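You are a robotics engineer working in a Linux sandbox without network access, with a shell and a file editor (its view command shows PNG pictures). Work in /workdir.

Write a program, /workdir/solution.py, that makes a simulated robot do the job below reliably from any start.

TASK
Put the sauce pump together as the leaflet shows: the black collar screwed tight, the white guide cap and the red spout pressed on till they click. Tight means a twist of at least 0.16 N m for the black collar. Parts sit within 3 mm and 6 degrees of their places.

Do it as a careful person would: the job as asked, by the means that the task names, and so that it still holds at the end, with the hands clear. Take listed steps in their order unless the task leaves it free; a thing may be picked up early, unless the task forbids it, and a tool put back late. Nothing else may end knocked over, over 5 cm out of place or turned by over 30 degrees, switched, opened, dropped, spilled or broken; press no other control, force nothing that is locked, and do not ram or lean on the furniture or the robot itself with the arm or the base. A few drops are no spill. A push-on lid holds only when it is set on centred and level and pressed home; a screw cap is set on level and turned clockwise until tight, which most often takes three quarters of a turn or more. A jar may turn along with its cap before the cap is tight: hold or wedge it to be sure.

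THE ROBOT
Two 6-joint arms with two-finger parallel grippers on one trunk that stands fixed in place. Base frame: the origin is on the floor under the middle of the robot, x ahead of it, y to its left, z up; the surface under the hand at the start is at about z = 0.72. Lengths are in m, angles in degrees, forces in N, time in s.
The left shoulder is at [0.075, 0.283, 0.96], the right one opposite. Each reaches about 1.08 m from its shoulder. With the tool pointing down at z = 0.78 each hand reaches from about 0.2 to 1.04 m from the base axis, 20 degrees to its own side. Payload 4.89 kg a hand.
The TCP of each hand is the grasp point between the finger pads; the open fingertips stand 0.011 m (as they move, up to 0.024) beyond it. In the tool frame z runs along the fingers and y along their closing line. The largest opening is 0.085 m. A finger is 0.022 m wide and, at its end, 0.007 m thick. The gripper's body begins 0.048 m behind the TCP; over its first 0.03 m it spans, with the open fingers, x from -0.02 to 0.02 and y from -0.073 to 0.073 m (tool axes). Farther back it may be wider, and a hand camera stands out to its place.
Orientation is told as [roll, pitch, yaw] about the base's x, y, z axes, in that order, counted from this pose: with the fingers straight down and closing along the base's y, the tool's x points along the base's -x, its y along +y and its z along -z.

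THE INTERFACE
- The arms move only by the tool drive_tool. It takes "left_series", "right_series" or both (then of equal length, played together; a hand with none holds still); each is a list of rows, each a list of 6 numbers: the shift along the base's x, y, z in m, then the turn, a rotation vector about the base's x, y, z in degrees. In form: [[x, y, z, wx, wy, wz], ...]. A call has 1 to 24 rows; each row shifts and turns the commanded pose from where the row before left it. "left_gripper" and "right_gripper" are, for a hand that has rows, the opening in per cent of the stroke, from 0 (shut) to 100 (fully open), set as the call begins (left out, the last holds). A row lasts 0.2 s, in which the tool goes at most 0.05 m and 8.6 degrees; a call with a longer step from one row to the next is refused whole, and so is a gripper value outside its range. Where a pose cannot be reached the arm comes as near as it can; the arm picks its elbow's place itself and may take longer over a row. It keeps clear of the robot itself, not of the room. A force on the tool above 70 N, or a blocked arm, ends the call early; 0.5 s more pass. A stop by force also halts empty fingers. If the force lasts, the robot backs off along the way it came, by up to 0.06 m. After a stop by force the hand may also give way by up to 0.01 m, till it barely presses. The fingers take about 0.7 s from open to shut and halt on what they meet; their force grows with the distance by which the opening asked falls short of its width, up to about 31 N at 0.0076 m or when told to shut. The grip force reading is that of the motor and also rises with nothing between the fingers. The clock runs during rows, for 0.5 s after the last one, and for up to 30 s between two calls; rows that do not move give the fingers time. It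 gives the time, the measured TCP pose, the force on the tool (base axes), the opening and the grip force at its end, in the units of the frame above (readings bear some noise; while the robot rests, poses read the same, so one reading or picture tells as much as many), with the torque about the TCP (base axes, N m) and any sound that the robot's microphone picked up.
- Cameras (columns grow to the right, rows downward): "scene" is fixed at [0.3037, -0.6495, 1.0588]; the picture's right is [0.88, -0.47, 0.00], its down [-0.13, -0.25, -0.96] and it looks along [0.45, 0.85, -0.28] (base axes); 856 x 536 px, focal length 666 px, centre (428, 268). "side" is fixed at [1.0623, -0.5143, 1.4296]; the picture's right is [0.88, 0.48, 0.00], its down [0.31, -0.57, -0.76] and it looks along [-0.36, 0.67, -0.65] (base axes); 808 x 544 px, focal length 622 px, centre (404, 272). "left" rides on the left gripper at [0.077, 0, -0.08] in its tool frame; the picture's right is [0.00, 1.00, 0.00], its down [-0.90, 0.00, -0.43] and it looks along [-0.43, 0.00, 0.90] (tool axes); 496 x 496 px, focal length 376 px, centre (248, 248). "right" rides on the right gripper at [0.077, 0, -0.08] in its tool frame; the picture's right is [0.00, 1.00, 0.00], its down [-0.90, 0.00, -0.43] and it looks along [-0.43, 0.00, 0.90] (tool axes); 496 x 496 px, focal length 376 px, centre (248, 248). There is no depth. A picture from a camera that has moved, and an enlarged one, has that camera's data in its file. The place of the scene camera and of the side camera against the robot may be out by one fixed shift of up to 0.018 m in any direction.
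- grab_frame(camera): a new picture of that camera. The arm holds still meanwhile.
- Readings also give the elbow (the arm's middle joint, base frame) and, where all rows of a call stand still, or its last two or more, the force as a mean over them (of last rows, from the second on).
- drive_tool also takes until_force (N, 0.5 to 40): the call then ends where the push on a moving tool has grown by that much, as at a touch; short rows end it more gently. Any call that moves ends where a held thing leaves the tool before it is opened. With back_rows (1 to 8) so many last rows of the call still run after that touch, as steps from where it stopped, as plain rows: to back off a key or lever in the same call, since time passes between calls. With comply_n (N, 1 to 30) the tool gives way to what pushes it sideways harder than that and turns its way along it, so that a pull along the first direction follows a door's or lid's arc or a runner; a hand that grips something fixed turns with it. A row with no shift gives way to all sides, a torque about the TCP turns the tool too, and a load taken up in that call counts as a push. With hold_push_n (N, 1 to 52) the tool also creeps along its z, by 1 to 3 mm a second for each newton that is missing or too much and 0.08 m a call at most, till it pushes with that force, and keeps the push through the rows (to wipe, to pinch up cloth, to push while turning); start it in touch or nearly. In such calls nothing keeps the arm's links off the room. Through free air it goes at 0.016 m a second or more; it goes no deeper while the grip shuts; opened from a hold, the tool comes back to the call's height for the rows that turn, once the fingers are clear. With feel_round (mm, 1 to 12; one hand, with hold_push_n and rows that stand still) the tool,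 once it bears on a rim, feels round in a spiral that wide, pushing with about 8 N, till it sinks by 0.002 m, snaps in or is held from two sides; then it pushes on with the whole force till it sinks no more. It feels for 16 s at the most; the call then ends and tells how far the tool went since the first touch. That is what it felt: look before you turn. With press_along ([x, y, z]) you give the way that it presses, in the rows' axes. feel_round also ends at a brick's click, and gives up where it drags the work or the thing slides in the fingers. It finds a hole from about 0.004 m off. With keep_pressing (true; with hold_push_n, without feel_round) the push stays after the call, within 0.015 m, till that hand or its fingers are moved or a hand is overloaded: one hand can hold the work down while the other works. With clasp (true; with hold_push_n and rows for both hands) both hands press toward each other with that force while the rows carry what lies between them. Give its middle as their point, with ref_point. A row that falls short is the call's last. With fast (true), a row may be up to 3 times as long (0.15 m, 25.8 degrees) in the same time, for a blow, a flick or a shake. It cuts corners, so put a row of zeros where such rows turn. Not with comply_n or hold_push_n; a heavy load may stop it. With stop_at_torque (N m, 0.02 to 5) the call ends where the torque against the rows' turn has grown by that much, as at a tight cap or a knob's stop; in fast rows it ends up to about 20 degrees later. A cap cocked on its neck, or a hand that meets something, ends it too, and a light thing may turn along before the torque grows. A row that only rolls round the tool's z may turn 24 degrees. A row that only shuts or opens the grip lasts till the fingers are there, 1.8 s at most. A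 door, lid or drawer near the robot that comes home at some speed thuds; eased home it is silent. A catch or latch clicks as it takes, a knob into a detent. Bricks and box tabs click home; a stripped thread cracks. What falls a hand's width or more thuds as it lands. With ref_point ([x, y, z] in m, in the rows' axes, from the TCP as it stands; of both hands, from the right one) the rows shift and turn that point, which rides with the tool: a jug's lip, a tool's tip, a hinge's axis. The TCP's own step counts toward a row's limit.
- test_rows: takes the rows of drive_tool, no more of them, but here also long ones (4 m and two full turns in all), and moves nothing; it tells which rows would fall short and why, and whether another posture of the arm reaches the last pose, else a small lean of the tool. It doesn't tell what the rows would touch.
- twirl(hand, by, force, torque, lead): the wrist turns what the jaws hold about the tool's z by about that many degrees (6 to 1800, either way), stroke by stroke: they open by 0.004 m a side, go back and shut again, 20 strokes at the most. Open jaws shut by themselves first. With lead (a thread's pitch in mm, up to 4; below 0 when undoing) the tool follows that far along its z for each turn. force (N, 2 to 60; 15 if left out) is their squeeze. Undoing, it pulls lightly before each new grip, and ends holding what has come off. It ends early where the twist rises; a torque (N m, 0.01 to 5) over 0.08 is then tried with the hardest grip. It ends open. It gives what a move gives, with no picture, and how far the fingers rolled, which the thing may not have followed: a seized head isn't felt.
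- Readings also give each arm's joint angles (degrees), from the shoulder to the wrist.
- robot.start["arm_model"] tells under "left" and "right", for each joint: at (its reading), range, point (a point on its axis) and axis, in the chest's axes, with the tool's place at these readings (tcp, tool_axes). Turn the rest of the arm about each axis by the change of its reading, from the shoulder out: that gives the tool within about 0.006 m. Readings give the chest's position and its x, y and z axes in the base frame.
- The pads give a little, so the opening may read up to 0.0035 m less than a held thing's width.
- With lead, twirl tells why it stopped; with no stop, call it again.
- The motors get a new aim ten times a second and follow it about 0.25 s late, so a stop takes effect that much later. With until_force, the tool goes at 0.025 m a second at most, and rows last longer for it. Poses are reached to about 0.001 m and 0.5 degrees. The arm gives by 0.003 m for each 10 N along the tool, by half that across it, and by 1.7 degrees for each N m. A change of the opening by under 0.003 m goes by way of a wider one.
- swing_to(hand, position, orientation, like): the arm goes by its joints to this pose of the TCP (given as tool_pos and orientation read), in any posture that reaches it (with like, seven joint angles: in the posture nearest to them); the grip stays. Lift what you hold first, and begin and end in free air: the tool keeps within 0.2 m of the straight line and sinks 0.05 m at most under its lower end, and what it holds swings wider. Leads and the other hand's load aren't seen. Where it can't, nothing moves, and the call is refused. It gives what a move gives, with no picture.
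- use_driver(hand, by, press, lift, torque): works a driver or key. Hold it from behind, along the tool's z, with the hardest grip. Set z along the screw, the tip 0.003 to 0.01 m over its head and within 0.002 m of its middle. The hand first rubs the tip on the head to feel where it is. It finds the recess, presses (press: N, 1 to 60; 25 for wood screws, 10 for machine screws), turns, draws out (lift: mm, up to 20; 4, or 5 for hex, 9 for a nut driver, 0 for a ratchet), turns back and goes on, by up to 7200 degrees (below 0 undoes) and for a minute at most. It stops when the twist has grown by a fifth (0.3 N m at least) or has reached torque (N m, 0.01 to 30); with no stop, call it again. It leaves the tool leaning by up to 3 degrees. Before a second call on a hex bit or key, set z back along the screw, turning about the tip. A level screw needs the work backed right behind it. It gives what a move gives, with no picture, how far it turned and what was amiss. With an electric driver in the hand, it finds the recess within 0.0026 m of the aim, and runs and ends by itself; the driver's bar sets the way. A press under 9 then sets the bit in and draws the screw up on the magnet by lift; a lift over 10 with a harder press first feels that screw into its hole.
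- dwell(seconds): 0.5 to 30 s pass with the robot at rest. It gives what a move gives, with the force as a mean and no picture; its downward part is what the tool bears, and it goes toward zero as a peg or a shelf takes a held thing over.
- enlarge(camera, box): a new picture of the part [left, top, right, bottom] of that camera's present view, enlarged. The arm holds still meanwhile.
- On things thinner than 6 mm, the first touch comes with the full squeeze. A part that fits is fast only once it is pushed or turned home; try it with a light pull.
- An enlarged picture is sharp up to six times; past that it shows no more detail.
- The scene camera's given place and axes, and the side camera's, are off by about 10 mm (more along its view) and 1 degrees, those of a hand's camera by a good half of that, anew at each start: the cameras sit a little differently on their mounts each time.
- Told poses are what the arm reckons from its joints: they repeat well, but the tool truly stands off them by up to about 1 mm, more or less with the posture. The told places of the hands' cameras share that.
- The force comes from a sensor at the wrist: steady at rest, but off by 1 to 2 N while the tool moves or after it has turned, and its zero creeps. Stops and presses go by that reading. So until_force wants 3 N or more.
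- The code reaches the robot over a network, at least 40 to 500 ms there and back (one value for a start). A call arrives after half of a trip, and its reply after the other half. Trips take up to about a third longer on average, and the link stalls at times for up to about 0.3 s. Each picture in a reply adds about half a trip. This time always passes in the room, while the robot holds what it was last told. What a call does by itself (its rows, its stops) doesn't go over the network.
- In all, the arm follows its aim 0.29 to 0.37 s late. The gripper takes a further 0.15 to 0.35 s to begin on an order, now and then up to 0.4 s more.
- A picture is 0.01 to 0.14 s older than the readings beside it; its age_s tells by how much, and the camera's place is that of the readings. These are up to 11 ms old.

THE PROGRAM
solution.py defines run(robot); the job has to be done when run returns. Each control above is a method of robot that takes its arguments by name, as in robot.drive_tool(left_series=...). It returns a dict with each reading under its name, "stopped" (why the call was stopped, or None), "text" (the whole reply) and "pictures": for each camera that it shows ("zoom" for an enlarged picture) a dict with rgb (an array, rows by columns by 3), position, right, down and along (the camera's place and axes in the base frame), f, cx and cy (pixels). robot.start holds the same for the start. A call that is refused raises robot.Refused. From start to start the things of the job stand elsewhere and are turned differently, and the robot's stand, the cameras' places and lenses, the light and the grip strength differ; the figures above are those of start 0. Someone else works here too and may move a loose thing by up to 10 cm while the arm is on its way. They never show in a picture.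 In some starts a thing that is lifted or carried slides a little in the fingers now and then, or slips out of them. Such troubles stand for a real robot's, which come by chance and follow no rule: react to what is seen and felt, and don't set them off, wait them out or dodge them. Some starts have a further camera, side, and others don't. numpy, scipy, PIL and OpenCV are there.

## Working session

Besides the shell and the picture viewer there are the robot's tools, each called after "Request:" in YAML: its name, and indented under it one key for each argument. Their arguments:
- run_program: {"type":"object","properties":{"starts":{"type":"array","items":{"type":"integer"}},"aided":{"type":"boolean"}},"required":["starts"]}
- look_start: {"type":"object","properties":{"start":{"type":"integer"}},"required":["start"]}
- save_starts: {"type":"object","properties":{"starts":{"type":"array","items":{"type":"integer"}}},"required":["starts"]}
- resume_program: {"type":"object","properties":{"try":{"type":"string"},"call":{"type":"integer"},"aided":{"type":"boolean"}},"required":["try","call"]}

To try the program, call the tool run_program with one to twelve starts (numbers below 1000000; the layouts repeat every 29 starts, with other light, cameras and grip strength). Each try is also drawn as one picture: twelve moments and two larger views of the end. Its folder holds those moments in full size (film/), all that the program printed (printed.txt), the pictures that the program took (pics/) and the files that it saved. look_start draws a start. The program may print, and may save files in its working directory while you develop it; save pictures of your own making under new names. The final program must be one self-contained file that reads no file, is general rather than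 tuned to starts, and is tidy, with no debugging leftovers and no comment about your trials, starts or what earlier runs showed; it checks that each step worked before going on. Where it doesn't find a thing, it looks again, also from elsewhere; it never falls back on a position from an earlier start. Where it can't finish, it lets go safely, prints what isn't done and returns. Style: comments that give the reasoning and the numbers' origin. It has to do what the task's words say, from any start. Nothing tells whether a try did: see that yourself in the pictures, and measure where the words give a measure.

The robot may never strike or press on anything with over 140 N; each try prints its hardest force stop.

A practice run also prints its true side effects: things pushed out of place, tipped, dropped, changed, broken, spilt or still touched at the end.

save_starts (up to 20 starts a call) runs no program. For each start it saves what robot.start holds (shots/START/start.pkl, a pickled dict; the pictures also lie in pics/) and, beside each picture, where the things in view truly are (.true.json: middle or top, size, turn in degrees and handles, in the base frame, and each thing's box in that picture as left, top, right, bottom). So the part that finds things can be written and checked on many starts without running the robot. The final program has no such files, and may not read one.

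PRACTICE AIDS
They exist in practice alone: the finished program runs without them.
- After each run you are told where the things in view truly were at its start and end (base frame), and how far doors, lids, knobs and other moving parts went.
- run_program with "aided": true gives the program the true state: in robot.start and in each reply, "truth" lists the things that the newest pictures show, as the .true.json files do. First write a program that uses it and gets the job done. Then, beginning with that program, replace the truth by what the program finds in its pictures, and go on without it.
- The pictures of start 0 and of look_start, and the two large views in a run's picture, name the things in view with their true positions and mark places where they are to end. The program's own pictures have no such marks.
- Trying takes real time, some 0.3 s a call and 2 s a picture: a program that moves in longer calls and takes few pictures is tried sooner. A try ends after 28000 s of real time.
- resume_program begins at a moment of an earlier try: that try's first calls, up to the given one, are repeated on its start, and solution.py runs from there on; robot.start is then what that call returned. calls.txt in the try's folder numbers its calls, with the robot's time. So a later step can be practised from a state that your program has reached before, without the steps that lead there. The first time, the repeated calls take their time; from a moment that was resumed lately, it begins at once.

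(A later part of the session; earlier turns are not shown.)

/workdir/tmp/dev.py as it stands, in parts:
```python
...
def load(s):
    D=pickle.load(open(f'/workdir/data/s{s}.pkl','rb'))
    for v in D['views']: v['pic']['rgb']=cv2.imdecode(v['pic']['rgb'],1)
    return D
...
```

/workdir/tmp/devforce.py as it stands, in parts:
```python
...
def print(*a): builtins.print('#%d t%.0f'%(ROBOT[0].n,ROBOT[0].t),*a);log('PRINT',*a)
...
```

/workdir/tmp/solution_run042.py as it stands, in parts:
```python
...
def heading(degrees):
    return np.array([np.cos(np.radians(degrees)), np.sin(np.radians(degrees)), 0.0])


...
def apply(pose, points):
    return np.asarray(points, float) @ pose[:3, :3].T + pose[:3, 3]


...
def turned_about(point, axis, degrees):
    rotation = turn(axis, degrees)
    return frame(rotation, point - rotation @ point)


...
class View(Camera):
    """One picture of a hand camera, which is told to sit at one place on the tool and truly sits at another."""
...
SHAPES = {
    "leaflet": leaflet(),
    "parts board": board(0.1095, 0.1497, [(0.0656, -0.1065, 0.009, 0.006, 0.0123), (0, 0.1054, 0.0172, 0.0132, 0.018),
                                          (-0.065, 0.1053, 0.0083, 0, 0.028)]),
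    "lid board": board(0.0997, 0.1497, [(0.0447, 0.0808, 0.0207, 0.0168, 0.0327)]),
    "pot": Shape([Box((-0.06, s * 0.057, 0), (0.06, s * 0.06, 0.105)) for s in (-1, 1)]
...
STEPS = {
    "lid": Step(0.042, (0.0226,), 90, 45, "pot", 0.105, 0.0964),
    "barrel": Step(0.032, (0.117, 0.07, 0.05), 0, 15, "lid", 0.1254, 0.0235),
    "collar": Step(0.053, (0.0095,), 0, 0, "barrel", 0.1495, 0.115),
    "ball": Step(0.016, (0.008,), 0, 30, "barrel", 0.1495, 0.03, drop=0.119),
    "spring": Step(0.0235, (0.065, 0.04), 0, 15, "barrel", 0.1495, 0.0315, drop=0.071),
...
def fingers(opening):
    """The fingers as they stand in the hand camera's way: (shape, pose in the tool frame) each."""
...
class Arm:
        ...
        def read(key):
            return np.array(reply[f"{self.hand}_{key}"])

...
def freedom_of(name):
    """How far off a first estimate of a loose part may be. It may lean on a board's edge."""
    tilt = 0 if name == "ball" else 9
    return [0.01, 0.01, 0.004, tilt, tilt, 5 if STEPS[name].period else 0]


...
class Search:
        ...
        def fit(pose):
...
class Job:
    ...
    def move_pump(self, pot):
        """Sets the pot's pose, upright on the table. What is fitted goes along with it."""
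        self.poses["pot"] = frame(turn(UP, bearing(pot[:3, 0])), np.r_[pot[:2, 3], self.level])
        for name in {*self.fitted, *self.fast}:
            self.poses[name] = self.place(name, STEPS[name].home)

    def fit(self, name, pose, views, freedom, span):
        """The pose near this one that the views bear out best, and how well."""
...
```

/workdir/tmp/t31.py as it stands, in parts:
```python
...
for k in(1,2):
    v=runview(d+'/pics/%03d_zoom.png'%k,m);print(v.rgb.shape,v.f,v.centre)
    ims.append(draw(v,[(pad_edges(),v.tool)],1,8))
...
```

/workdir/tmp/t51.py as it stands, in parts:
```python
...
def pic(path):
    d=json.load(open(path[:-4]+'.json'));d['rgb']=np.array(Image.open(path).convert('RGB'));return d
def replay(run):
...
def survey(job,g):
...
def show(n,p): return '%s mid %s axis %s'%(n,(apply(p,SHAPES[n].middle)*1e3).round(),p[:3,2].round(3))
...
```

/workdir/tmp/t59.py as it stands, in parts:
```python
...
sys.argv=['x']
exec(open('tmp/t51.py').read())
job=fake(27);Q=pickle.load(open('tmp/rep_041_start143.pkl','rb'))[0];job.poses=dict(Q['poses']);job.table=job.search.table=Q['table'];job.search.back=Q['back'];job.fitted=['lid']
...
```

Request:
run_program:
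  starts: [146,149,150,151,153,155,157,163,164,171,172,173]
  aided: false

```text
start 146: the program ran to its end; ended at 656 s after 257 calls; force stops 0; side effects: none; picture: runs/042_start146/film.png
truly, at the start (base frame, m): sauce pot middle [0.794, 0.052, 0.772], turned -129.0 degrees; square pot lid middle [0.859, 0.356, 0.742], turned 140.0 degrees; pump barrel middle [0.996, 0.114, 0.783], turned -145.0 degrees; drip cup middle [0.991, 0.252, 0.743], turned 140.0 degrees; valve ball middle [0.472, 0.027, 0.736], turned -32.0 degrees; return spring middle [0.493, -0.018, 0.77], turned 38.0 degrees; blue piston middle [0.721, -0.122, 0.769], turned -152.0 degrees; yellow portion ring middle [0.647, 0.019, 0.727], turned -25.0 degrees; black collar middle [0.355, -0.05, 0.734], turned 80.0 degrees; white guide cap middle [0.559, -0.074, 0.734], turned 1.0 degrees; red spout middle [0.59, 0.133, 0.733], turned -131.0 degrees; pot lid board middle [0.88, 0.244, 0.736], turned -135.0 degrees; pump parts board middle [0.541, -0.095, 0.734], turned -135.0 degrees
truly, at the end (base frame, m): sauce pot middle [0.794, 0.052, 0.772], turned -129.0 degrees; square pot lid middle [0.825, 0.026, 0.831], turned 141.0 degrees; pump barrel middle [0.826, 0.026, 0.807], turned 162.0 degrees; drip cup middle [0.74, 0.095, 0.745], turned 106.0 degrees; valve ball middle [0.826, 0.026, 0.758], turned -88.0 degrees; return spring middle [0.825, 0.027, 0.794], turned 115.0 degrees; blue piston middle [0.826, 0.026, 0.878], turned -151.0 degrees; yellow portion ring middle [0.826, 0.026, 0.882], turned -64.0 degrees; black collar middle [0.825, 0.026, 0.844], turned 29.0 degrees; white guide cap middle [0.826, 0.026, 0.869], turned 62.0 degrees; red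 spout middle [0.788, 0.057, 0.921], turned -129.0 degrees
The pump is put together.

start 149: the program ran to its end; ended at 1098 s after 358 calls; force stops 0; side effects: none; picture: runs/042_start149/film.png
truly, at the start (base frame, m): sauce pot middle [0.842, 0.111, 0.772], turned -133.0 degrees; square pot lid middle [0.953, 0.354, 0.742], turned -27.0 degrees; pump barrel middle [0.751, 0.244, 0.783], turned -25.0 degrees; drip cup middle [1.008, 0.027, 0.735], turned -168.0 degrees; valve ball middle [0.479, 0.04, 0.728], turned 98.0 degrees; return spring middle [0.685, 0.168, 0.762], turned -103.0 degrees; blue piston middle [0.921, -0.041, 0.761], turned 132.0 degrees; yellow portion ring middle [0.739, -0.037, 0.735], turned -130.0 degrees; black collar middle [0.637, -0.056, 0.737], turned -54.0 degrees; white guide cap middle [0.734, -0.202, 0.732], turned 42.0 degrees; red spout middle [0.551, -0.163, 0.739], turned -81.0 degrees; pump parts board middle [0.647, -0.06, 0.734], turned -135.0 degrees; take-away box right back ear middle [0.727, 0.173, 0.611], turned to 0.0 degrees (shut 90.0, open 0.0); take-away box right side middle [0.809, 0.254, 0.611], turned to 0.0 degrees (shut 90.0, open 0.0)
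truly, at the end (base frame, m): sauce pot middle [0.808, 0.093, 0.772], turned -134.0 degrees; square pot lid middle [0.837, 0.065, 0.831], turned -43.0 degrees; pump barrel middle [0.837, 0.065, 0.807], turned 2.0 degrees; drip cup middle [0.759, 0.142, 0.745], turned 158.0 degrees; valve ball middle [0.837, 0.065, 0.758], turned 178.0 degrees; return spring middle [0.838, 0.065, 0.794], turned -71.0 degrees; blue piston middle [0.837, 0.065, 0.878], turned 148.0 degrees; yellow portion ring middle [0.837, 0.065, 0.882], turned -129.0 degrees; black collar middle [0.837, 0.065, 0.844], turned -72.0 degrees; white guide cap middle [0.837, 0.065, 0.869], turned 88.0 degrees; red spout middle [0.801, 0.099, 0.921], turned -133.0 degrees
truly, parts that move: take-away box right back ear turns from 90 (shut) to 0 (open) degrees: 0 at the start, 0 to 0 on the way, 0 at the end; take-away box right side turns from 90 (shut) to 0 (open) degrees: 0 at the start, 0 to 0 on the way, 0 at the end
ring: the ring is not where it was expected
spout: the spout slipped out of the fingers
The pump is put together.

start 150: the program ran to its end; ended at 808 s after 291 calls; force stops 0; side effects: none; picture: runs/042_start150/film.png
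truly, at the start (base frame, m): sauce pot middle [0.8, 0.073, 0.772], turned -47.0 degrees; square pot lid middle [0.896, 0.404, 0.742], turned 164.0 degrees; pump barrel middle [1.025, 0.187, 0.783], turned -139.0 degrees; drip cup middle [0.778, 0.31, 0.743], turned -86.0 degrees; valve ball middle [0.55, -0.017, 0.736], turned -18.0 degrees; return spring middle [0.678, 0.117, 0.762], turned 88.0 degrees; blue piston middle [0.572, -0.156, 0.769], turned -21.0 degrees; yellow portion ring middle [0.73, 0.176, 0.727], turned 58.0 degrees; black collar middle [0.471, -0.179, 0.729], turned -84.0 degrees; white guide cap middle [0.538, 0.073, 0.734], turned -116.0 degrees; red spout middle [0.703, -0.136, 0.733], turned -18.0 degrees; pump parts board middle [0.541, -0.025, 0.734], turned -135.0 degrees
truly, at the end (base frame, m): sauce pot middle [0.8, 0.073, 0.772], turned -47.0 degrees; square pot lid middle [0.829, 0.101, 0.831], turned 134.0 degrees; pump barrel middle [0.83, 0.1, 0.807], turned -140.0 degrees; drip cup middle [0.749, 0.026, 0.745], turned -58.0 degrees; valve ball middle [0.83, 0.1, 0.758], turned -95.0 degrees; return spring middle [0.831, 0.1, 0.794], turned 94.0 degrees; blue piston middle [0.83, 0.1, 0.878], turned -18.0 degrees; yellow portion ring middle [0.83, 0.1, 0.882], turned 86.0 degrees; black collar middle [0.829, 0.101, 0.844], turned -17.0 degrees; white guide cap middle [0.83, 0.1, 0.869], turned -159.0 degrees; red spout middle [0.794, 0.067, 0.921], turned -47.0 degrees
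cap: the fingers missed the cap
The pump is put together.

start 151: the program ran to its end; ended at 665 s after 257 calls; force stops 0; side effects: none; picture: runs/042_start151/film.png
truly, at the start (base frame, m): sauce pot middle [0.721, 0.141, 0.772], turned -135.0 degrees; square pot lid middle [0.815, 0.408, 0.742], turned -133.0 degrees; pump barrel middle [0.996, 0.134, 0.783], turned 57.0 degrees; drip cup middle [0.859, 0.256, 0.743], turned -110.0 degrees; valve ball middle [0.373, 0.059, 0.728], turned -172.0 degrees; return spring middle [0.557, 0.202, 0.762], turned -101.0 degrees; blue piston middle [0.863, 0.071, 0.761], turned 45.0 degrees; yellow portion ring middle [0.643, 0.267, 0.727], turned -4.0 degrees; black collar middle [0.498, -0.008, 0.737], turned 132.0 degrees; white guide cap middle [0.389, -0.113, 0.726], turned 146.0 degrees; red spout middle [0.669, -0.024, 0.74], turned 134.0 degrees; pump parts board middle [0.541, -0.025, 0.734], turned -135.0 degrees; pot lid board middle [0.882, 0.31, 0.736], turned -138.0 degrees
truly, at the end (base frame, m): sauce pot middle [0.721, 0.141, 0.772], turned -135.0 degrees; square pot lid middle [0.75, 0.113, 0.831], turned -134.0 degrees; pump barrel middle [0.749, 0.113, 0.807], turned 48.0 degrees; drip cup middle [0.672, 0.191, 0.745], turned -89.0 degrees; valve ball middle [0.749, 0.113, 0.758], turned 145.0 degrees; return spring middle [0.75, 0.112, 0.794], turned -47.0 degrees; blue piston middle [0.749, 0.113, 0.879], turned 36.0 degrees; yellow portion ring middle [0.749, 0.113, 0.882], turned -50.0 degrees; black collar middle [0.75, 0.113, 0.844], turned 124.0 degrees; white guide cap middle [0.749, 0.113, 0.869], turned 171.0 degrees; red spout middle [0.714,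 0.147, 0.921], turned -135.0 degrees
The pump is put together.

start 153: the program ran to its end; ended at 791 s after 264 calls; force stops 0; side effects: none; picture: runs/042_start153/film.png
truly, at the start (base frame, m): sauce pot middle [0.764, 0.193, 0.772], turned -95.0 degrees; square pot lid middle [0.723, 0.352, 0.742], turned -91.0 degrees; pump barrel middle [0.893, 0.486, 0.791], turned -10.0 degrees; drip cup middle [0.819, 0.48, 0.743], turned -34.0 degrees; valve ball middle [0.633, 0.014, 0.736], turned -159.0 degrees; return spring middle [0.812, -0.084, 0.77], turned 107.0 degrees; blue piston middle [0.895, -0.03, 0.769], turned 113.0 degrees; yellow portion ring middle [0.645, -0.264, 0.727], turned 22.0 degrees; black collar middle [0.719, -0.084, 0.737], turned -12.0 degrees; white guide cap middle [0.592, -0.148, 0.733], turned 135.0 degrees; red spout middle [0.854, -0.212, 0.733], turned 122.0 degrees; pot lid board middle [0.75, 0.395, 0.736], turned -90.0 degrees; pump parts board middle [0.747, -0.084, 0.734], turned -89.0 degrees
truly, at the end (base frame, m): sauce pot middle [0.764, 0.193, 0.772], turned -95.0 degrees; square pot lid middle [0.804, 0.189, 0.831], turned -94.0 degrees; pump barrel middle [0.805, 0.189, 0.807], turned -14.0 degrees; drip cup middle [0.695, 0.198, 0.745], turned -9.0 degrees; valve ball middle [0.805, 0.189, 0.758], turned -32.0 degrees; return spring middle [0.804, 0.188, 0.794], turned 82.0 degrees; blue piston middle [0.805, 0.188, 0.878], turned 164.0 degrees; yellow portion ring middle [0.805, 0.188, 0.882], turned 87.0 degrees; black collar middle [0.804, 0.189, 0.844], turned 31.0 degrees; white guide cap middle [0.805, 0.189, 0.869], turned 137.0 degrees; red spout middle [0.756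, 0.192, 0.921], turned -94.0 degrees
The pump is put together.

start 155: the program ran to its end; ended at 861 s after 275 calls; force stops 0; side effects: none; picture: runs/042_start155/film.png
truly, at the start (base frame, m): sauce pot middle [0.708, 0.156, 0.772], turned 145.0 degrees; square pot lid middle [0.96, 0.322, 0.742], turned -133.0 degrees; pump barrel middle [0.905, 0.42, 0.791], turned -69.0 degrees; drip cup middle [1.072, 0.208, 0.735], turned 74.0 degrees; valve ball middle [0.482, 0.115, 0.736], turned 54.0 degrees; return spring middle [0.585, -0.006, 0.77], turned 59.0 degrees; blue piston middle [0.91, 0.088, 0.761], turned -4.0 degrees; yellow portion ring middle [0.464, -0.167, 0.727], turned -78.0 degrees; black collar middle [0.537, 0.045, 0.737], turned 90.0 degrees; white guide cap middle [0.337, -0.005, 0.726], turned -48.0 degrees; red spout middle [0.721, -0.118, 0.733], turned 132.0 degrees; pump parts board middle [0.541, -0.025, 0.734], turned -135.0 degrees; pot lid board middle [0.88, 0.315, 0.736], turned -135.0 degrees
truly, at the end (base frame, m): sauce pot middle [0.708, 0.156, 0.772], turned 145.0 degrees; square pot lid middle [0.685, 0.123, 0.831], turned -124.0 degrees; pump barrel middle [0.686, 0.124, 0.807], turned -128.0 degrees; drip cup middle [0.748, 0.214, 0.745], turned 24.0 degrees; valve ball middle [0.686, 0.124, 0.758], turned 94.0 degrees; return spring middle [0.686, 0.123, 0.794], turned 69.0 degrees; blue piston middle [0.685, 0.124, 0.878], turned 37.0 degrees; yellow portion ring middle [0.685, 0.124, 0.882], turned -73.0 degrees; black collar middle [0.685, 0.123, 0.844], turned 121.0 degrees; white guide cap middle [0.686, 0.124, 0.869], turned 12.0 degrees; red spout middle [0.713, 0.164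, 0.921], turned 145.0 degrees
cap: the fingers missed the cap
The pump is put together.

start 157: the program ran to its end; ended at 691 s after 240 calls; force stops 0; side effects: none; picture: runs/042_start157/film.png
truly, at the start (base frame, m): sauce pot middle [0.808, 0.117, 0.772], turned -113.0 degrees; square pot lid middle [0.997, 0.415, 0.742], turned 127.0 degrees; pump barrel middle [0.985, 0.178, 0.791], turned 132.0 degrees; drip cup middle [0.912, 0.285, 0.743], turned -142.0 degrees; valve ball middle [0.61, 0.167, 0.728], turned 85.0 degrees; return spring middle [0.646, -0.182, 0.77], turned 170.0 degrees; blue piston middle [0.716, -0.113, 0.769], turned 38.0 degrees; yellow portion ring middle [0.71, 0.285, 0.727], turned 153.0 degrees; black collar middle [0.455, 0.054, 0.734], turned 76.0 degrees; white guide cap middle [0.508, 0.12, 0.726], turned -27.0 degrees; red spout middle [0.488, -0.124, 0.738], turned -66.0 degrees; pump parts board middle [0.612, -0.025, 0.734], turned -135.0 degrees
truly, at the end (base frame, m): sauce pot middle [0.808, 0.117, 0.772], turned -113.0 degrees; square pot lid middle [0.845, 0.101, 0.831], turned 68.0 degrees; pump barrel middle [0.845, 0.101, 0.807], turned 94.0 degrees; drip cup middle [0.744, 0.143, 0.745], turned -130.0 degrees; valve ball middle [0.845, 0.101, 0.758], turned 43.0 degrees; return spring middle [0.846, 0.101, 0.794], turned -162.0 degrees; blue piston middle [0.845, 0.102, 0.878], turned 39.0 degrees; yellow portion ring middle [0.846, 0.101, 0.882], turned -175.0 degrees; black collar middle [0.845, 0.101, 0.844], turned 146.0 degrees; white guide cap middle [0.845, 0.101, 0.869], turned 50.0 degrees; red spout middle [0.8, 0.121, 0.921], turned -113.0 degrees
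The pump is put together.

start 163: the program ran to its end; ended at 723 s after 265 calls; force stops 0; side effects: none; picture: runs/042_start163/film.png
truly, at the start (base frame, m): sauce pot middle [0.752, 0.115, 0.772], turned -161.0 degrees; square pot lid middle [0.814, 0.368, 0.742], turned -20.0 degrees; pump barrel middle [1.078, 0.191, 0.783], turned 141.0 degrees; drip cup middle [0.943, 0.153, 0.741], turned -66.0 degrees; valve ball middle [0.687, -0.135, 0.728], turned -59.0 degrees; return spring middle [0.54, 0.168, 0.762], turned 156.0 degrees; blue piston middle [0.409, 0.078, 0.761], turned 94.0 degrees; yellow portion ring middle [0.601, -0.124, 0.735], turned -142.0 degrees; black collar middle [0.62, 0.243, 0.729], turned 82.0 degrees; white guide cap middle [0.389, -0.081, 0.726], turned -70.0 degrees; red spout middle [0.517, -0.195, 0.733], turned 60.0 degrees; pot lid board middle [0.88, 0.315, 0.736], turned -135.0 degrees; take-away box right back ear middle [0.621, 0.208, 0.611], turned to 0.0 degrees (shut 90.0, open 0.0); take-away box right side middle [0.703, 0.29, 0.611], turned to 0.0 degrees (shut 90.0, open 0.0); pump parts board middle [0.541, -0.025, 0.734], turned -135.0 degrees; take-away box right front ear middle [0.784, 0.371, 0.611], turned to -0.0 degrees (shut 90.0, open 0.0)
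truly, at the end (base frame, m): sauce pot middle [0.752, 0.115, 0.772], turned -161.0 degrees; square pot lid middle [0.765, 0.077, 0.831], turned -71.0 degrees; pump barrel middle [0.765, 0.078, 0.807], turned 154.0 degrees; drip cup middle [0.729, 0.182, 0.745], turned -107.0 degrees; valve ball middle [0.765, 0.078, 0.758], turned -53.0 degrees; return spring middle [0.765, 0.078, 0.794], turned 123.0 degrees; blue piston middle [0.765, 0.078, 0.878], turned 138.0 degrees; yellow portion ring middle [0.765, 0.078, 0.882], turned -139.0 degrees; black collar middle [0.765, 0.077, 0.844], turned 36.0 degrees; white guide cap middle [0.765, 0.078, 0.869], turned -74.0 degrees; red spout middle [0.749, 0.125, 0.921], turned -162.0 degrees
truly, parts that move: take-away box right back ear turns from 90 (shut) to 0 (open) degrees: 0 at the start, 0 to 0 on the way, 0 at the end; take-away box right side turns from 90 (shut) to 0 (open) degrees: 0 at the start, 0 to 0 on the way, 0 at the end; take-away box right front ear turns from 90 (shut) to 0 (open) degrees: -0 at the start, -0 to -0 on the way, -0 at the end
The pump is put together.

start 164: the program ran to its end; ended at 663 s after 243 calls; force stops 0; side effects: none; picture: runs/042_start164/film.png
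truly, at the start (base frame, m): sauce pot middle [0.652, 0.119, 0.772], turned 49.0 degrees; square pot lid middle [0.868, 0.343, 0.742], turned 42.0 degrees; pump barrel middle [0.905, 0.117, 0.791], turned 136.0 degrees; drip cup middle [0.701, 0.26, 0.74], turned -125.0 degrees; valve ball middle [0.613, -0.022, 0.736], turned 173.0 degrees; return spring middle [0.803, 0.129, 0.762], turned 121.0 degrees; blue piston middle [0.755, -0.003, 0.761], turned -37.0 degrees; yellow portion ring middle [0.373, -0.03, 0.727], turned -103.0 degrees; black collar middle [0.491, -0.173, 0.737], turned -37.0 degrees; white guide cap middle [0.816, -0.023, 0.726], turned -10.0 degrees; red spout middle [0.745, -0.107, 0.733], turned -135.0 degrees; pump parts board middle [0.541, -0.095, 0.734], turned -135.0 degrees; pot lid board middle [0.88, 0.244, 0.736], turned -135.0 degrees
truly, at the end (base frame, m): sauce pot middle [0.651, 0.119, 0.772], turned 49.0 degrees; square pot lid middle [0.621, 0.145, 0.831], turned 49.0 degrees; pump barrel middle [0.621, 0.146, 0.807], turned -173.0 degrees; drip cup middle [0.704, 0.073, 0.745], turned -126.0 degrees; valve ball middle [0.621, 0.146, 0.758], turned -159.0 degrees; return spring middle [0.62, 0.146, 0.794], turned 130.0 degrees; blue piston middle [0.621, 0.146, 0.878], turned -62.0 degrees; yellow portion ring middle [0.621, 0.146, 0.882], turned -103.0 degrees; black collar middle [0.621, 0.145, 0.844], turned 25.0 degrees; white guide cap middle [0.621, 0.146, 0.869], turned 56.0 degrees; red spout middle [0.658, 0.114, 0.921], turned 49.0 degrees
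The pump is put together.

start 171: the program ran to its end; ended at 815 s after 315 calls; force stops 0; side effects: none; picture: runs/042_start171/film.png
truly, at the start (base frame, m): sauce pot middle [0.795, 0.052, 0.772], turned 135.0 degrees; square pot lid middle [0.813, 0.31, 0.742], turned -133.0 degrees; pump barrel middle [1.071, 0.24, 0.791], turned -147.0 degrees; drip cup middle [0.981, 0.103, 0.739], turned 90.0 degrees; valve ball middle [0.702, -0.179, 0.728], turned -54.0 degrees; return spring middle [0.722, -0.184, 0.762], turned 137.0 degrees; blue piston middle [0.553, -0.247, 0.761], turned -160.0 degrees; yellow portion ring middle [0.676, 0.184, 0.727], turned 137.0 degrees; black collar middle [0.635, 0.108, 0.729], turned -8.0 degrees; white guide cap middle [0.589, 0.195, 0.726], turned 42.0 degrees; red spout middle [0.584, -0.013, 0.741], turned 103.0 degrees; pump parts board middle [0.576, -0.06, 0.734], turned -135.0 degrees
truly, at the end (base frame, m): sauce pot middle [0.796, 0.052, 0.772], turned 135.0 degrees; square pot lid middle [0.767, 0.023, 0.831], turned -135.0 degrees; pump barrel middle [0.767, 0.024, 0.807], turned 174.0 degrees; drip cup middle [0.845, 0.101, 0.745], turned 35.0 degrees; valve ball middle [0.767, 0.024, 0.758], turned 72.0 degrees; return spring middle [0.767, 0.024, 0.794], turned -166.0 degrees; blue piston middle [0.768, 0.024, 0.878], turned -115.0 degrees; yellow portion ring middle [0.767, 0.024, 0.882], turned 146.0 degrees; black collar middle [0.767, 0.023, 0.844], turned -47.0 degrees; white guide cap middle [0.767, 0.024, 0.869], turned -19.0 degrees; red spout middle [0.803, 0.058, 0.921], turned 135.0 degrees
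ring: the fingers missed the ring
The pump is put together.

start 172: the program ran to its end; ended at 931 s after 313 calls; force stops 0; side effects: none; picture: runs/042_start172/film.png
truly, at the start (base frame, m): sauce pot middle [0.814, -0.068, 0.772], turned -129.0 degrees; square pot lid middle [0.905, 0.22, 0.742], turned -135.0 degrees; pump barrel middle [1.112, 0.264, 0.738], turned 130.0 degrees; drip cup middle [0.845, 0.08, 0.735], turned 38.0 degrees; valve ball middle [0.778, -0.261, 0.728], turned -74.0 degrees; return spring middle [0.614, -0.058, 0.77], turned 31.0 degrees; blue piston middle [0.55, -0.325, 0.761], turned -116.0 degrees; yellow portion ring middle [0.703, 0.135, 0.727], turned 153.0 degrees; black collar middle [0.525, -0.031, 0.736], turned -79.0 degrees; white guide cap middle [0.651, -0.307, 0.734], turned -80.0 degrees; red spout middle [0.559, -0.178, 0.741], turned 134.0 degrees; pump parts board middle [0.612, -0.166, 0.734], turned -135.0 degrees; pot lid board middle [0.951, 0.174, 0.736], turned -135.0 degrees
truly, at the end (base frame, m): sauce pot middle [0.814, -0.068, 0.772], turned -129.0 degrees; square pot lid middle [0.845, -0.094, 0.831], turned -129.0 degrees; pump barrel middle [0.845, -0.094, 0.807], turned -14.0 degrees; drip cup middle [0.76, -0.024, 0.745], turned 23.0 degrees; valve ball middle [0.845, -0.094, 0.758], turned -137.0 degrees; return spring middle [0.845, -0.094, 0.794], turned 82.0 degrees; blue piston middle [0.845, -0.094, 0.878], turned -135.0 degrees; yellow portion ring middle [0.845, -0.094, 0.882], turned 119.0 degrees; black collar middle [0.845, -0.094, 0.844], turned -157.0 degrees; white guide cap middle [0.845, -0.094, 0.869], turned -127.0 degrees; red spout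 middle [0.807, -0.063, 0.921], turned -129.0 degrees
barrel: the barrel is not where it was expected
The pump is put together.

start 173: the program ran to its end; ended at 1257 s after 474 calls; force stops 0; side effects: none; picture: runs/042_start173/film.png
truly, at the start (base frame, m): sauce pot middle [0.819, 0.076, 0.772], turned -141.0 degrees; square pot lid middle [0.907, 0.347, 0.742], turned -94.0 degrees; pump barrel middle [0.965, -0.009, 0.783], turned -73.0 degrees; drip cup middle [0.733, 0.254, 0.735], turned 10.0 degrees; valve ball middle [0.612, 0.012, 0.736], turned 69.0 degrees; return spring middle [0.738, 0.006, 0.737], turned -43.0 degrees; blue piston middle [0.517, 0.067, 0.761], turned -9.0 degrees; yellow portion ring middle [0.698, -0.23, 0.732], turned 79.0 degrees; black collar middle [0.829, -0.156, 0.729], turned 160.0 degrees; white guide cap middle [0.674, 0.181, 0.726], turned 61.0 degrees; red spout middle [0.52, -0.085, 0.741], turned -89.0 degrees; pump parts board middle [0.612, -0.095, 0.734], turned -135.0 degrees
truly, at the end (base frame, m): sauce pot middle [0.82, 0.076, 0.772], turned -141.0 degrees; square pot lid middle [0.845, 0.045, 0.831], turned -140.0 degrees; pump barrel middle [0.845, 0.046, 0.807], turned -39.0 degrees; drip cup middle [0.775, 0.131, 0.745], turned 29.0 degrees; valve ball middle [0.845, 0.046, 0.758], turned 135.0 degrees; return spring middle [0.845, 0.047, 0.794], turned -137.0 degrees; blue piston middle [0.845, 0.046, 0.878], turned -50.0 degrees; yellow portion ring middle [0.845, 0.046, 0.882], turned 147.0 degrees; black collar middle [0.845, 0.045, 0.844], turned -138.0 degrees; white guide cap middle [0.845, 0.046, 0.869], turned 15.0 degrees; red spout middle [0.815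, 0.084, 0.921], turned -141.0 degrees
spring: the spring is not where it was expected
ring: the ring is not where it was expected
ring: the ring is not where it was expected
ring: the ring is not where it was expected
ring: the ring is not where it was expected
ring: the ring is not where it was expected
The pump is put together.
```

```bash
cd /workdir; cat runs/038_start28/printed.txt; ls runs/042_start173/pics | grep png | sed 's/.png//' | tr '\n' ' ' | cut -c1-2400
```

```text
spring: the spring is not where it was expected
The pump is put together.
000_left 000_right 000_scene 000_side 001_zoom 002_zoom 003_zoom 004_zoom 008_left 010_left 013_left 015_left 019_left 023_right 026_right 028_right 031_right 037_zoom 039_zoom 042_zoom 049_zoom 050_zoom 058_zoom 061_zoom 065_zoom 069_zoom 076_zoom 085_zoom 087_zoom 090_zoom 097_zoom 098_zoom 099_zoom 107_zoom 110_zoom 112_zoom 116_zoom 123_zoom 131_zoom 133_zoom 135_zoom 142_zoom 143_zoom 166_zoom 168_zoom 171_zoom 173_zoom 179_zoom 180_zoom 183_zoom 188_zoom 190_zoom 192_zoom 196_left 198_left 200_left 203_left 206_left 209_right 211_right 213_right 216_right 220_zoom 222_zoom 226_zoom 233_zoom 241_zoom 243_zoom 245_zoom 251_zoom 252_zoom 258_zoom 262_zoom 264_zoom 266_zoom 268_zoom 274_zoom 275_zoom 281_zoom 284_zoom 286_zoom 288_zoom 290_zoom 297_zoom 298_zoom 306_zoom 308_zoom 312_zoom 316_left 318_left 320_left 322_left 325_left 329_right 331_right 333_right 335_right 340_zoom 342_zoom 347_left 349_left 351_left 353_left 356_left 359_right 361_right 363_right 365_right 371_zoom 374_zoom 378_left 380_left 382_left 384_left 387_left 391_right 393_right 395_right 397_right 402_zoom 405_zoom 410_left 412_left 414_left 416_left 419_left 422_right 424_right 426_right 428_right 434_zoom 437_zoom 441_left 443_left 445_left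 447_left 450_left 453_right 456_right 458_right 460_right 462_zoom 464_zoom 466_zoom 472_zoom 473_zoom 478_zoom 482_zoom 485_zoom 487_zoom 489_zoom 495_zoom 496_zoom 502_zoom 504_zoom 506_zoom 508_zoom 515_zoom 516_zoom 522_zoom 
```

View /workdir/runs/042_start173/film.png

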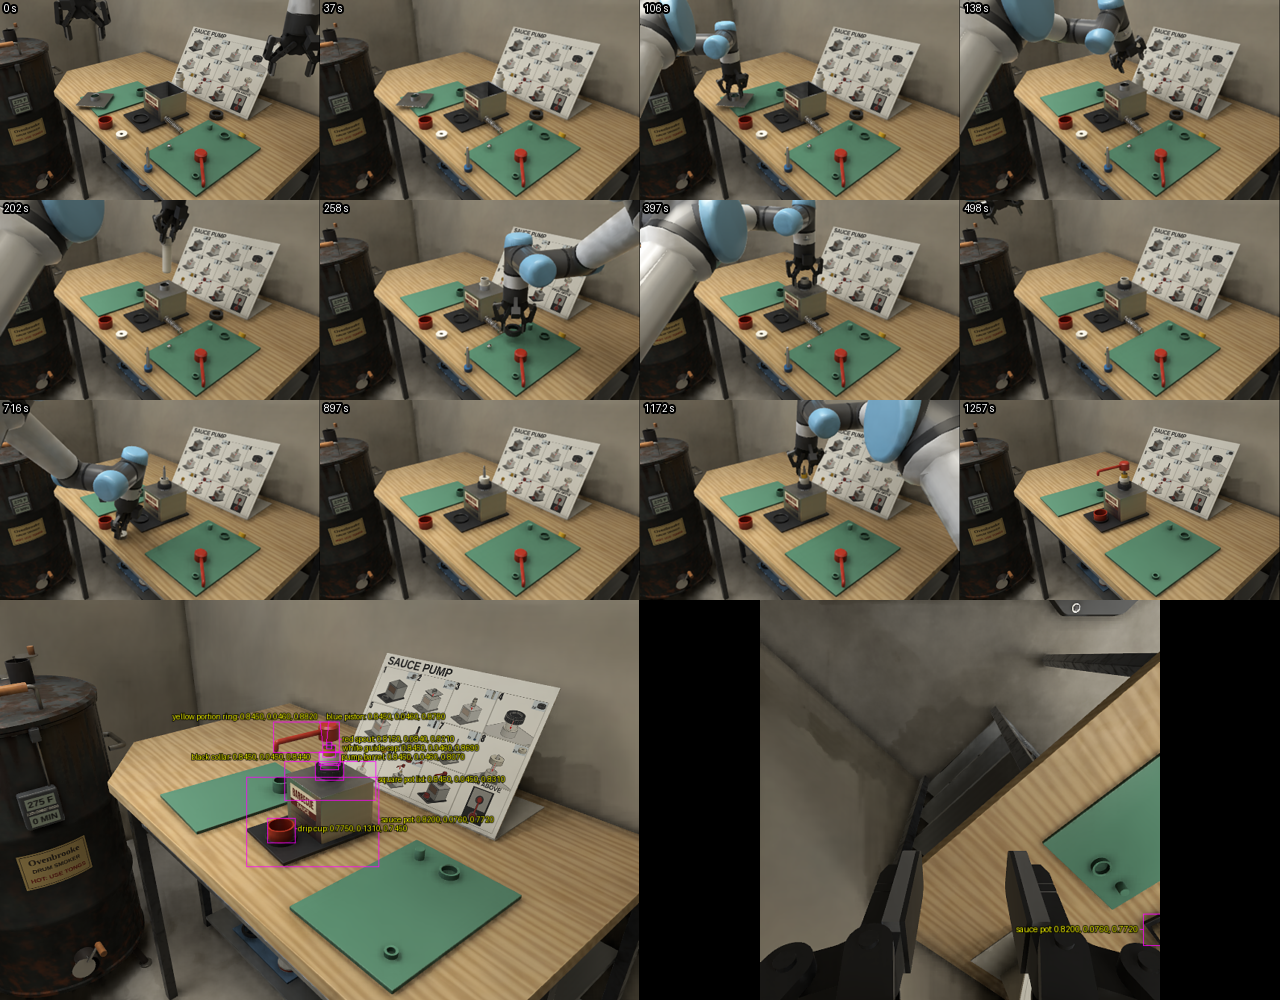

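```bash
cd /workdir; export OMP_NUM_THREADS=1 OPENBLAS_NUM_THREADS=1; P=runs/042_start173/pics; python3 tmp/mont.py tmp/m173.png 7 220 $(for k in 306 308 312 340 342 371 374 402 405 434 437 462 464 466; do echo $P/${k}_zoom.png; done); grep -h -A12 "portion" shots/28/pics/*.true.json | head -30 | cut -c1-400 | head -5; python3 - <<'EOF'
import json,glob
for f in glob.glob('/workdir/shots/28/pics/*.true.json')[:1]:
    d=json.load(open(f))
    for t in (d if isinstance(d,list) else d['things']):
        if 'ring' in t['name']: print(t)
EOF
sed -n 220,259p src/c_views.py
```

```text
{"time_s": 0.0, "things": [{"name": "sauce pot", "centre": [0.82, 0.076, 0.772], "size": [0.144, 0.216, 0.105], "yaw": -141.0, "tilt": 0, "foot_top_z": [0.72, 0.825], "box": [0, 166, 129, 349]}, {"name": "square pot lid", "centre": [0.907, 0.347, 0.742], "size": [0.124, 0.124, 0.029], "yaw": -94.0, "tilt": 0, "foot_top_z": [0.728, 0.757], "box": [206, 301, 323, 392]}, {"name": "pump barrel", "cent
--
{"time_s": 0.0, "things": [{"name": "sauce pot", "centre": [0.82, 0.076, 0.772], "size": [0.144, 0.216, 0.105], "yaw": -141.0, "tilt": 0, "foot_top_z": [0.72, 0.825], "box": [345, 251, 496, 415]}, {"name": "square pot lid", "centre": [0.907, 0.347, 0.742], "size": [0.124, 0.124, 0.029], "yaw": -94.0, "tilt": 0, "foot_top_z": [0.728, 0.757]}, {"name": "pump barrel", "centre": [0.965, -0.009, 0.783]
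--
{"time_s": 0.0, "things": [{"name": "sauce pot", "centre": [0.82, 0.076, 0.772], "size": [0.144, 0.216, 0.105], "yaw": -141.0, "tilt": 0, "foot_top_z": [0.72, 0.825], "box": [358, 227, 548, 356]}, {"name": "square pot lid", "centre": [0.907, 0.347, 0.742], "size": [0.124, 0.124, 0.029], "yaw": -94.0, "tilt": 0, "foot_top_z": [0.728, 0.757], "box": [230, 263, 340, 299]}, {"name": "pump barrel", "ce
{'name': 'return spring', 'centre': [0.738, 0.006, 0.737], 'size': [0.024, 0.023, 0.085], 'yaw': -43.0, 'tilt': 83, 'foot_top_z': [0.715, 0.758], 'box': [359, 279, 375, 303]}
{'name': 'yellow portion ring', 'centre': [0.698, -0.23, 0.732], 'size': [0.024, 0.023, 0.014], 'yaw': 79.0, 'tilt': 35, 'foot_top_z': [0.717, 0.747], 'box': [325, 230, 338, 242]}
def fit_widely(shape, pose, views, freedom, span, others, count=3):
    """fit_pose from this pose and the likeliest few others, out to this span (m) and as far as the turns are free."""
    if isinstance(shape, Ball) and pose[2, 3] < TABLE + 1.5 * PLATE:       # in the fingers, its rim shows well
        return [fit_ball(shape, pose, views, span, others)]
    step = span / 5
    shifts = lattice(step, span, span, min(freedom[2], span) * 2 / 3)
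    angle = min(np.degrees(2.5 * step / shape.extent), 12)
    turns = [np.eye(4)] + [turned_about(shape.middle, axis, sign * angle)
                           for axis, free in zip(np.eye(3), freedom[3:]) if free > angle / 3 for sign in (-1, 1)]
    starts = pose @ np.array(turns)
    scores = np.concatenate([match_shifts(shape, start, shifts, views, step, others) for start in starts])
    starts = np.repeat(starts, len(shifts), 0)
    starts[:, :3, 3] += np.tile(shifts, (len(turns), 1))
    places = (starts[:, :3, :] @ np.c_[shape.middle + np.eye(3) * shape.extent, np.ones(3)].T).reshape(-1, 9)
    return [fit_pose(shape, start, views, freedom, max(1.3 * step, 0.0012), others, pose)
            for start in [pose, *starts[best_apart(scores, places, 4 * step, count)]]]


def pad_edges():
    """The straight edges of the wide open finger pads, in the tool frame (measured on zoomed pictures)."""
    one = [((0.011, 0.0491, 0.005), (0.011, 0.0491, -0.025)), ((0.011, 0.0441, 0.005), (0.011, 0.0441, -0.025)),
           ((-0.011, 0.0426, 0.005), (-0.011, 0.0426, -0.025)), ((-0.005, 0.0426, 0.0113), (0.005, 0.0426, 0.0113)),
           ((0.0095, 0.0435, 0.00987), (0.0095, 0.048, 0.00987)), ((0.011, 0.0446, -0.02615), (0.011, 0.048, -0.02615))]
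    return Shape([Box((0, 0, 0), (1e-3, 1e-3, 1e-3))], lines=one + [np.multiply(line, (1, -1, 1)) for line in one])


def measure_mount(views):
    """Where a hand camera truly sits on its tool, from views of its open fingers, and how sure that is."""
    for view in views:
        view.pose, view.eye = MOUNT, MOUNT[:3, 3]
    pads, fits = pad_edges(), []
    shifts = lattice(0.002, 0.022, 0.022, 0.022)        # three times the 7 mm by which such a camera is said to be off
    for k in best_apart(match_shifts(pads, np.eye(4), shifts, views, 0.002), shifts, 0.003, 12):
        near = shifts[k] + lattice(0.0005, 0.002, 0.002, 0.002)
        start = frame(origin=near[np.argmax(match_shifts(pads, np.eye(4), near, views, 0.0005))])
        fits.append(fit_pose(pads, start, views, [0.01] * 3 + [1] * 3, 0.001))
        if fits[-1][1] > 0.9:
            break
    pose, share = max(fits, key=lambda fit: fit[1])
    return inverse(pose) @ MOUNT, share
```

View /workdir/tmp/m173.png

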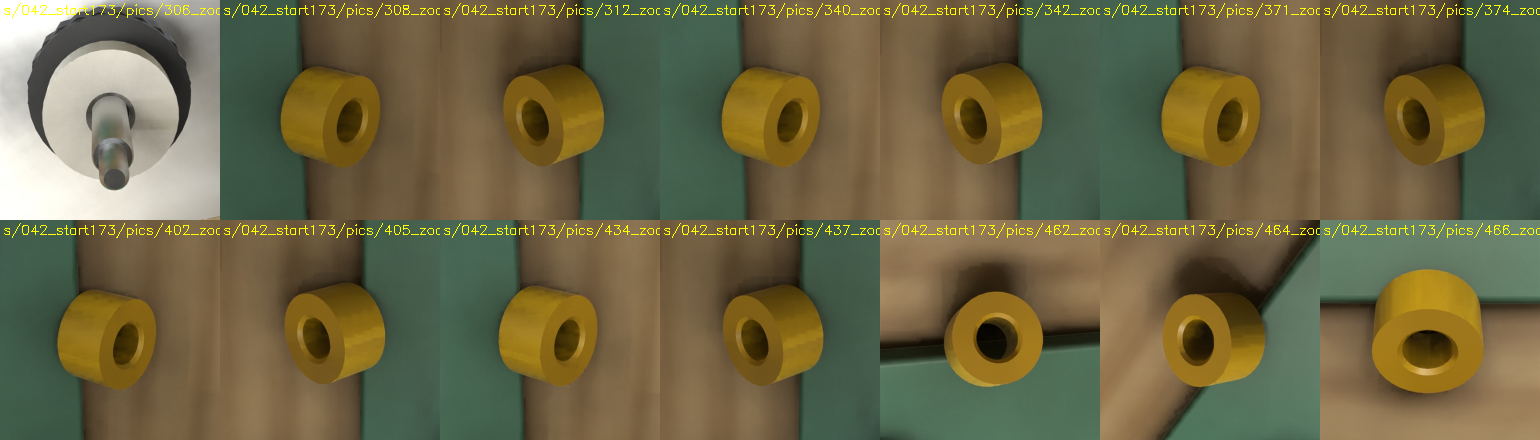

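```bash
cd /workdir; export OMP_NUM_THREADS=1 OPENBLAS_NUM_THREADS=1; cat > tmp/t61.py <<'EOF'
import sys,os
sys.argv=['x']
exec(open('tmp/t51.py').read())
job,G=replay('042_start173');job.poses={};survey(job,G[0]);job.fitted=list(STEPS)[:7];job.move_pump(job.poses['pot']);job.fit=Job.fit.__get__(job);name='ring';shape=SHAPES[name]
print('first',show(name,job.poses[name]))
P='runs/042_start173/pics/'
for k,pair in ((None,(308,312)),(4,(340,342)),(6,(371,374))):
    if k: survey(job,G[k])
    pose=job.poses[name];V=[View(pic(P+'%03d_zoom.png'%f),job.arms[1].mount,fingers(.085)) for f in pair]
    f,s=job.fit(name,pose,V,freedom_of(name),.01);print('survey',show(name,pose),'fit',show(name,f),'%.2f'%s)
    t=time.time();m=apply(pose,shape.middle)
    T=[job.fit(name,turned_about(m,heading(a),30)@pose,V,freedom_of(name),.01) for a in range(0,360,60)]
    print('   ',[round(s,2) for _,s in T],show(name,max(T,key=lambda x:x[1])[0]),'%.1fs'%(time.time()-t),flush=True)
    job.doubts[name].append(m)
EOF
cat > tmp/t62.py <<'EOF'
import sys,os
sys.argv=['x']
exec(open('tmp/t51.py').read())
for run,name in (('042_start150','cap'),('042_start155','cap'),('042_start171','ring')):
    job,G=replay(run);job.poses={};survey(job,G[0]);a=job.poses[name];job.fitted=list(STEPS)[:list(STEPS).index(name)];job.move_pump(job.poses['pot']);survey(job,G[2])
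    print(run,show(name,a),'->',show(name,job.poses[name]),[os.path.basename(f) for f in G[1][-3:]+G[3][:3]],flush=True)
EOF
(timeout 150 python3 tmp/t61.py > tmp/o1.txt 2>&1 & timeout 150 python3 tmp/t62.py > tmp/o2.txt 2>&1; wait); cat tmp/o1.txt tmp/o2.txt
```

```text
first ring mid [ 699. -230.  728.] axis [0. 0. 1.]
survey ring mid [ 699. -230.  728.] axis [0. 0. 1.] fit ring mid [ 699. -231.  725.] axis [ 0.4  -0.37  0.84] 0.41
    [0.41, 0.41, 0.41, 0.19, 0.18, 0.18] ring mid [ 699. -231.  725.] axis [ 0.39 -0.38  0.84] 3.9s
survey ring mid [ 700. -230.  727.] axis [-0.02  0.01  1.  ] fit ring mid [ 700. -230.  725.] axis [ 0.4  -0.36  0.84] 0.39
    [0.48, 0.38, 0.37, 0.19, 0.19, 0.25] ring mid [ 698. -230.  729.] axis [ 0.4  -0.39  0.83] 6.4s
survey ring mid [ 699. -230.  728.] axis [-0.02  0.    1.  ] fit ring mid [ 700. -230.  725.] axis [ 0.39 -0.37  0.84] 0.40
    [0.48, 0.4, 0.2, 0.19, 0.15, 0.23] ring mid [ 698. -231.  728.] axis [ 0.4  -0.39  0.83] 4.9s
042_start150 cap mid [538.  73. 733.] axis [-0.    0.01  1.  ] -> cap mid [467.  15. 734.] axis [-0.01 -0.01  1.  ] ['212_zoom.png', '215_zoom.png', '217_zoom.png', '250_zoom.png', '253_zoom.png', '255_zoom.png']
042_start155 cap mid [337.  -4. 727.] axis [ 0.   -0.02  1.  ] -> cap mid [354. -79. 727.] axis [-0.  0. -1.] ['194_zoom.png', '196_zoom.png', '199_zoom.png', '234_zoom.png', '236_zoom.png', '238_zoom.png']
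042_start171 ring mid [678. 184. 726.] axis [-0.01  0.01  1.  ] -> ring mid [597. 196. 726.] axis [-0.01  0.01  1.  ] ['258_zoom.png', '260_zoom.png', '263_zoom.png', '296_zoom.png', '298_zoom.png', '300_zoom.png']
```

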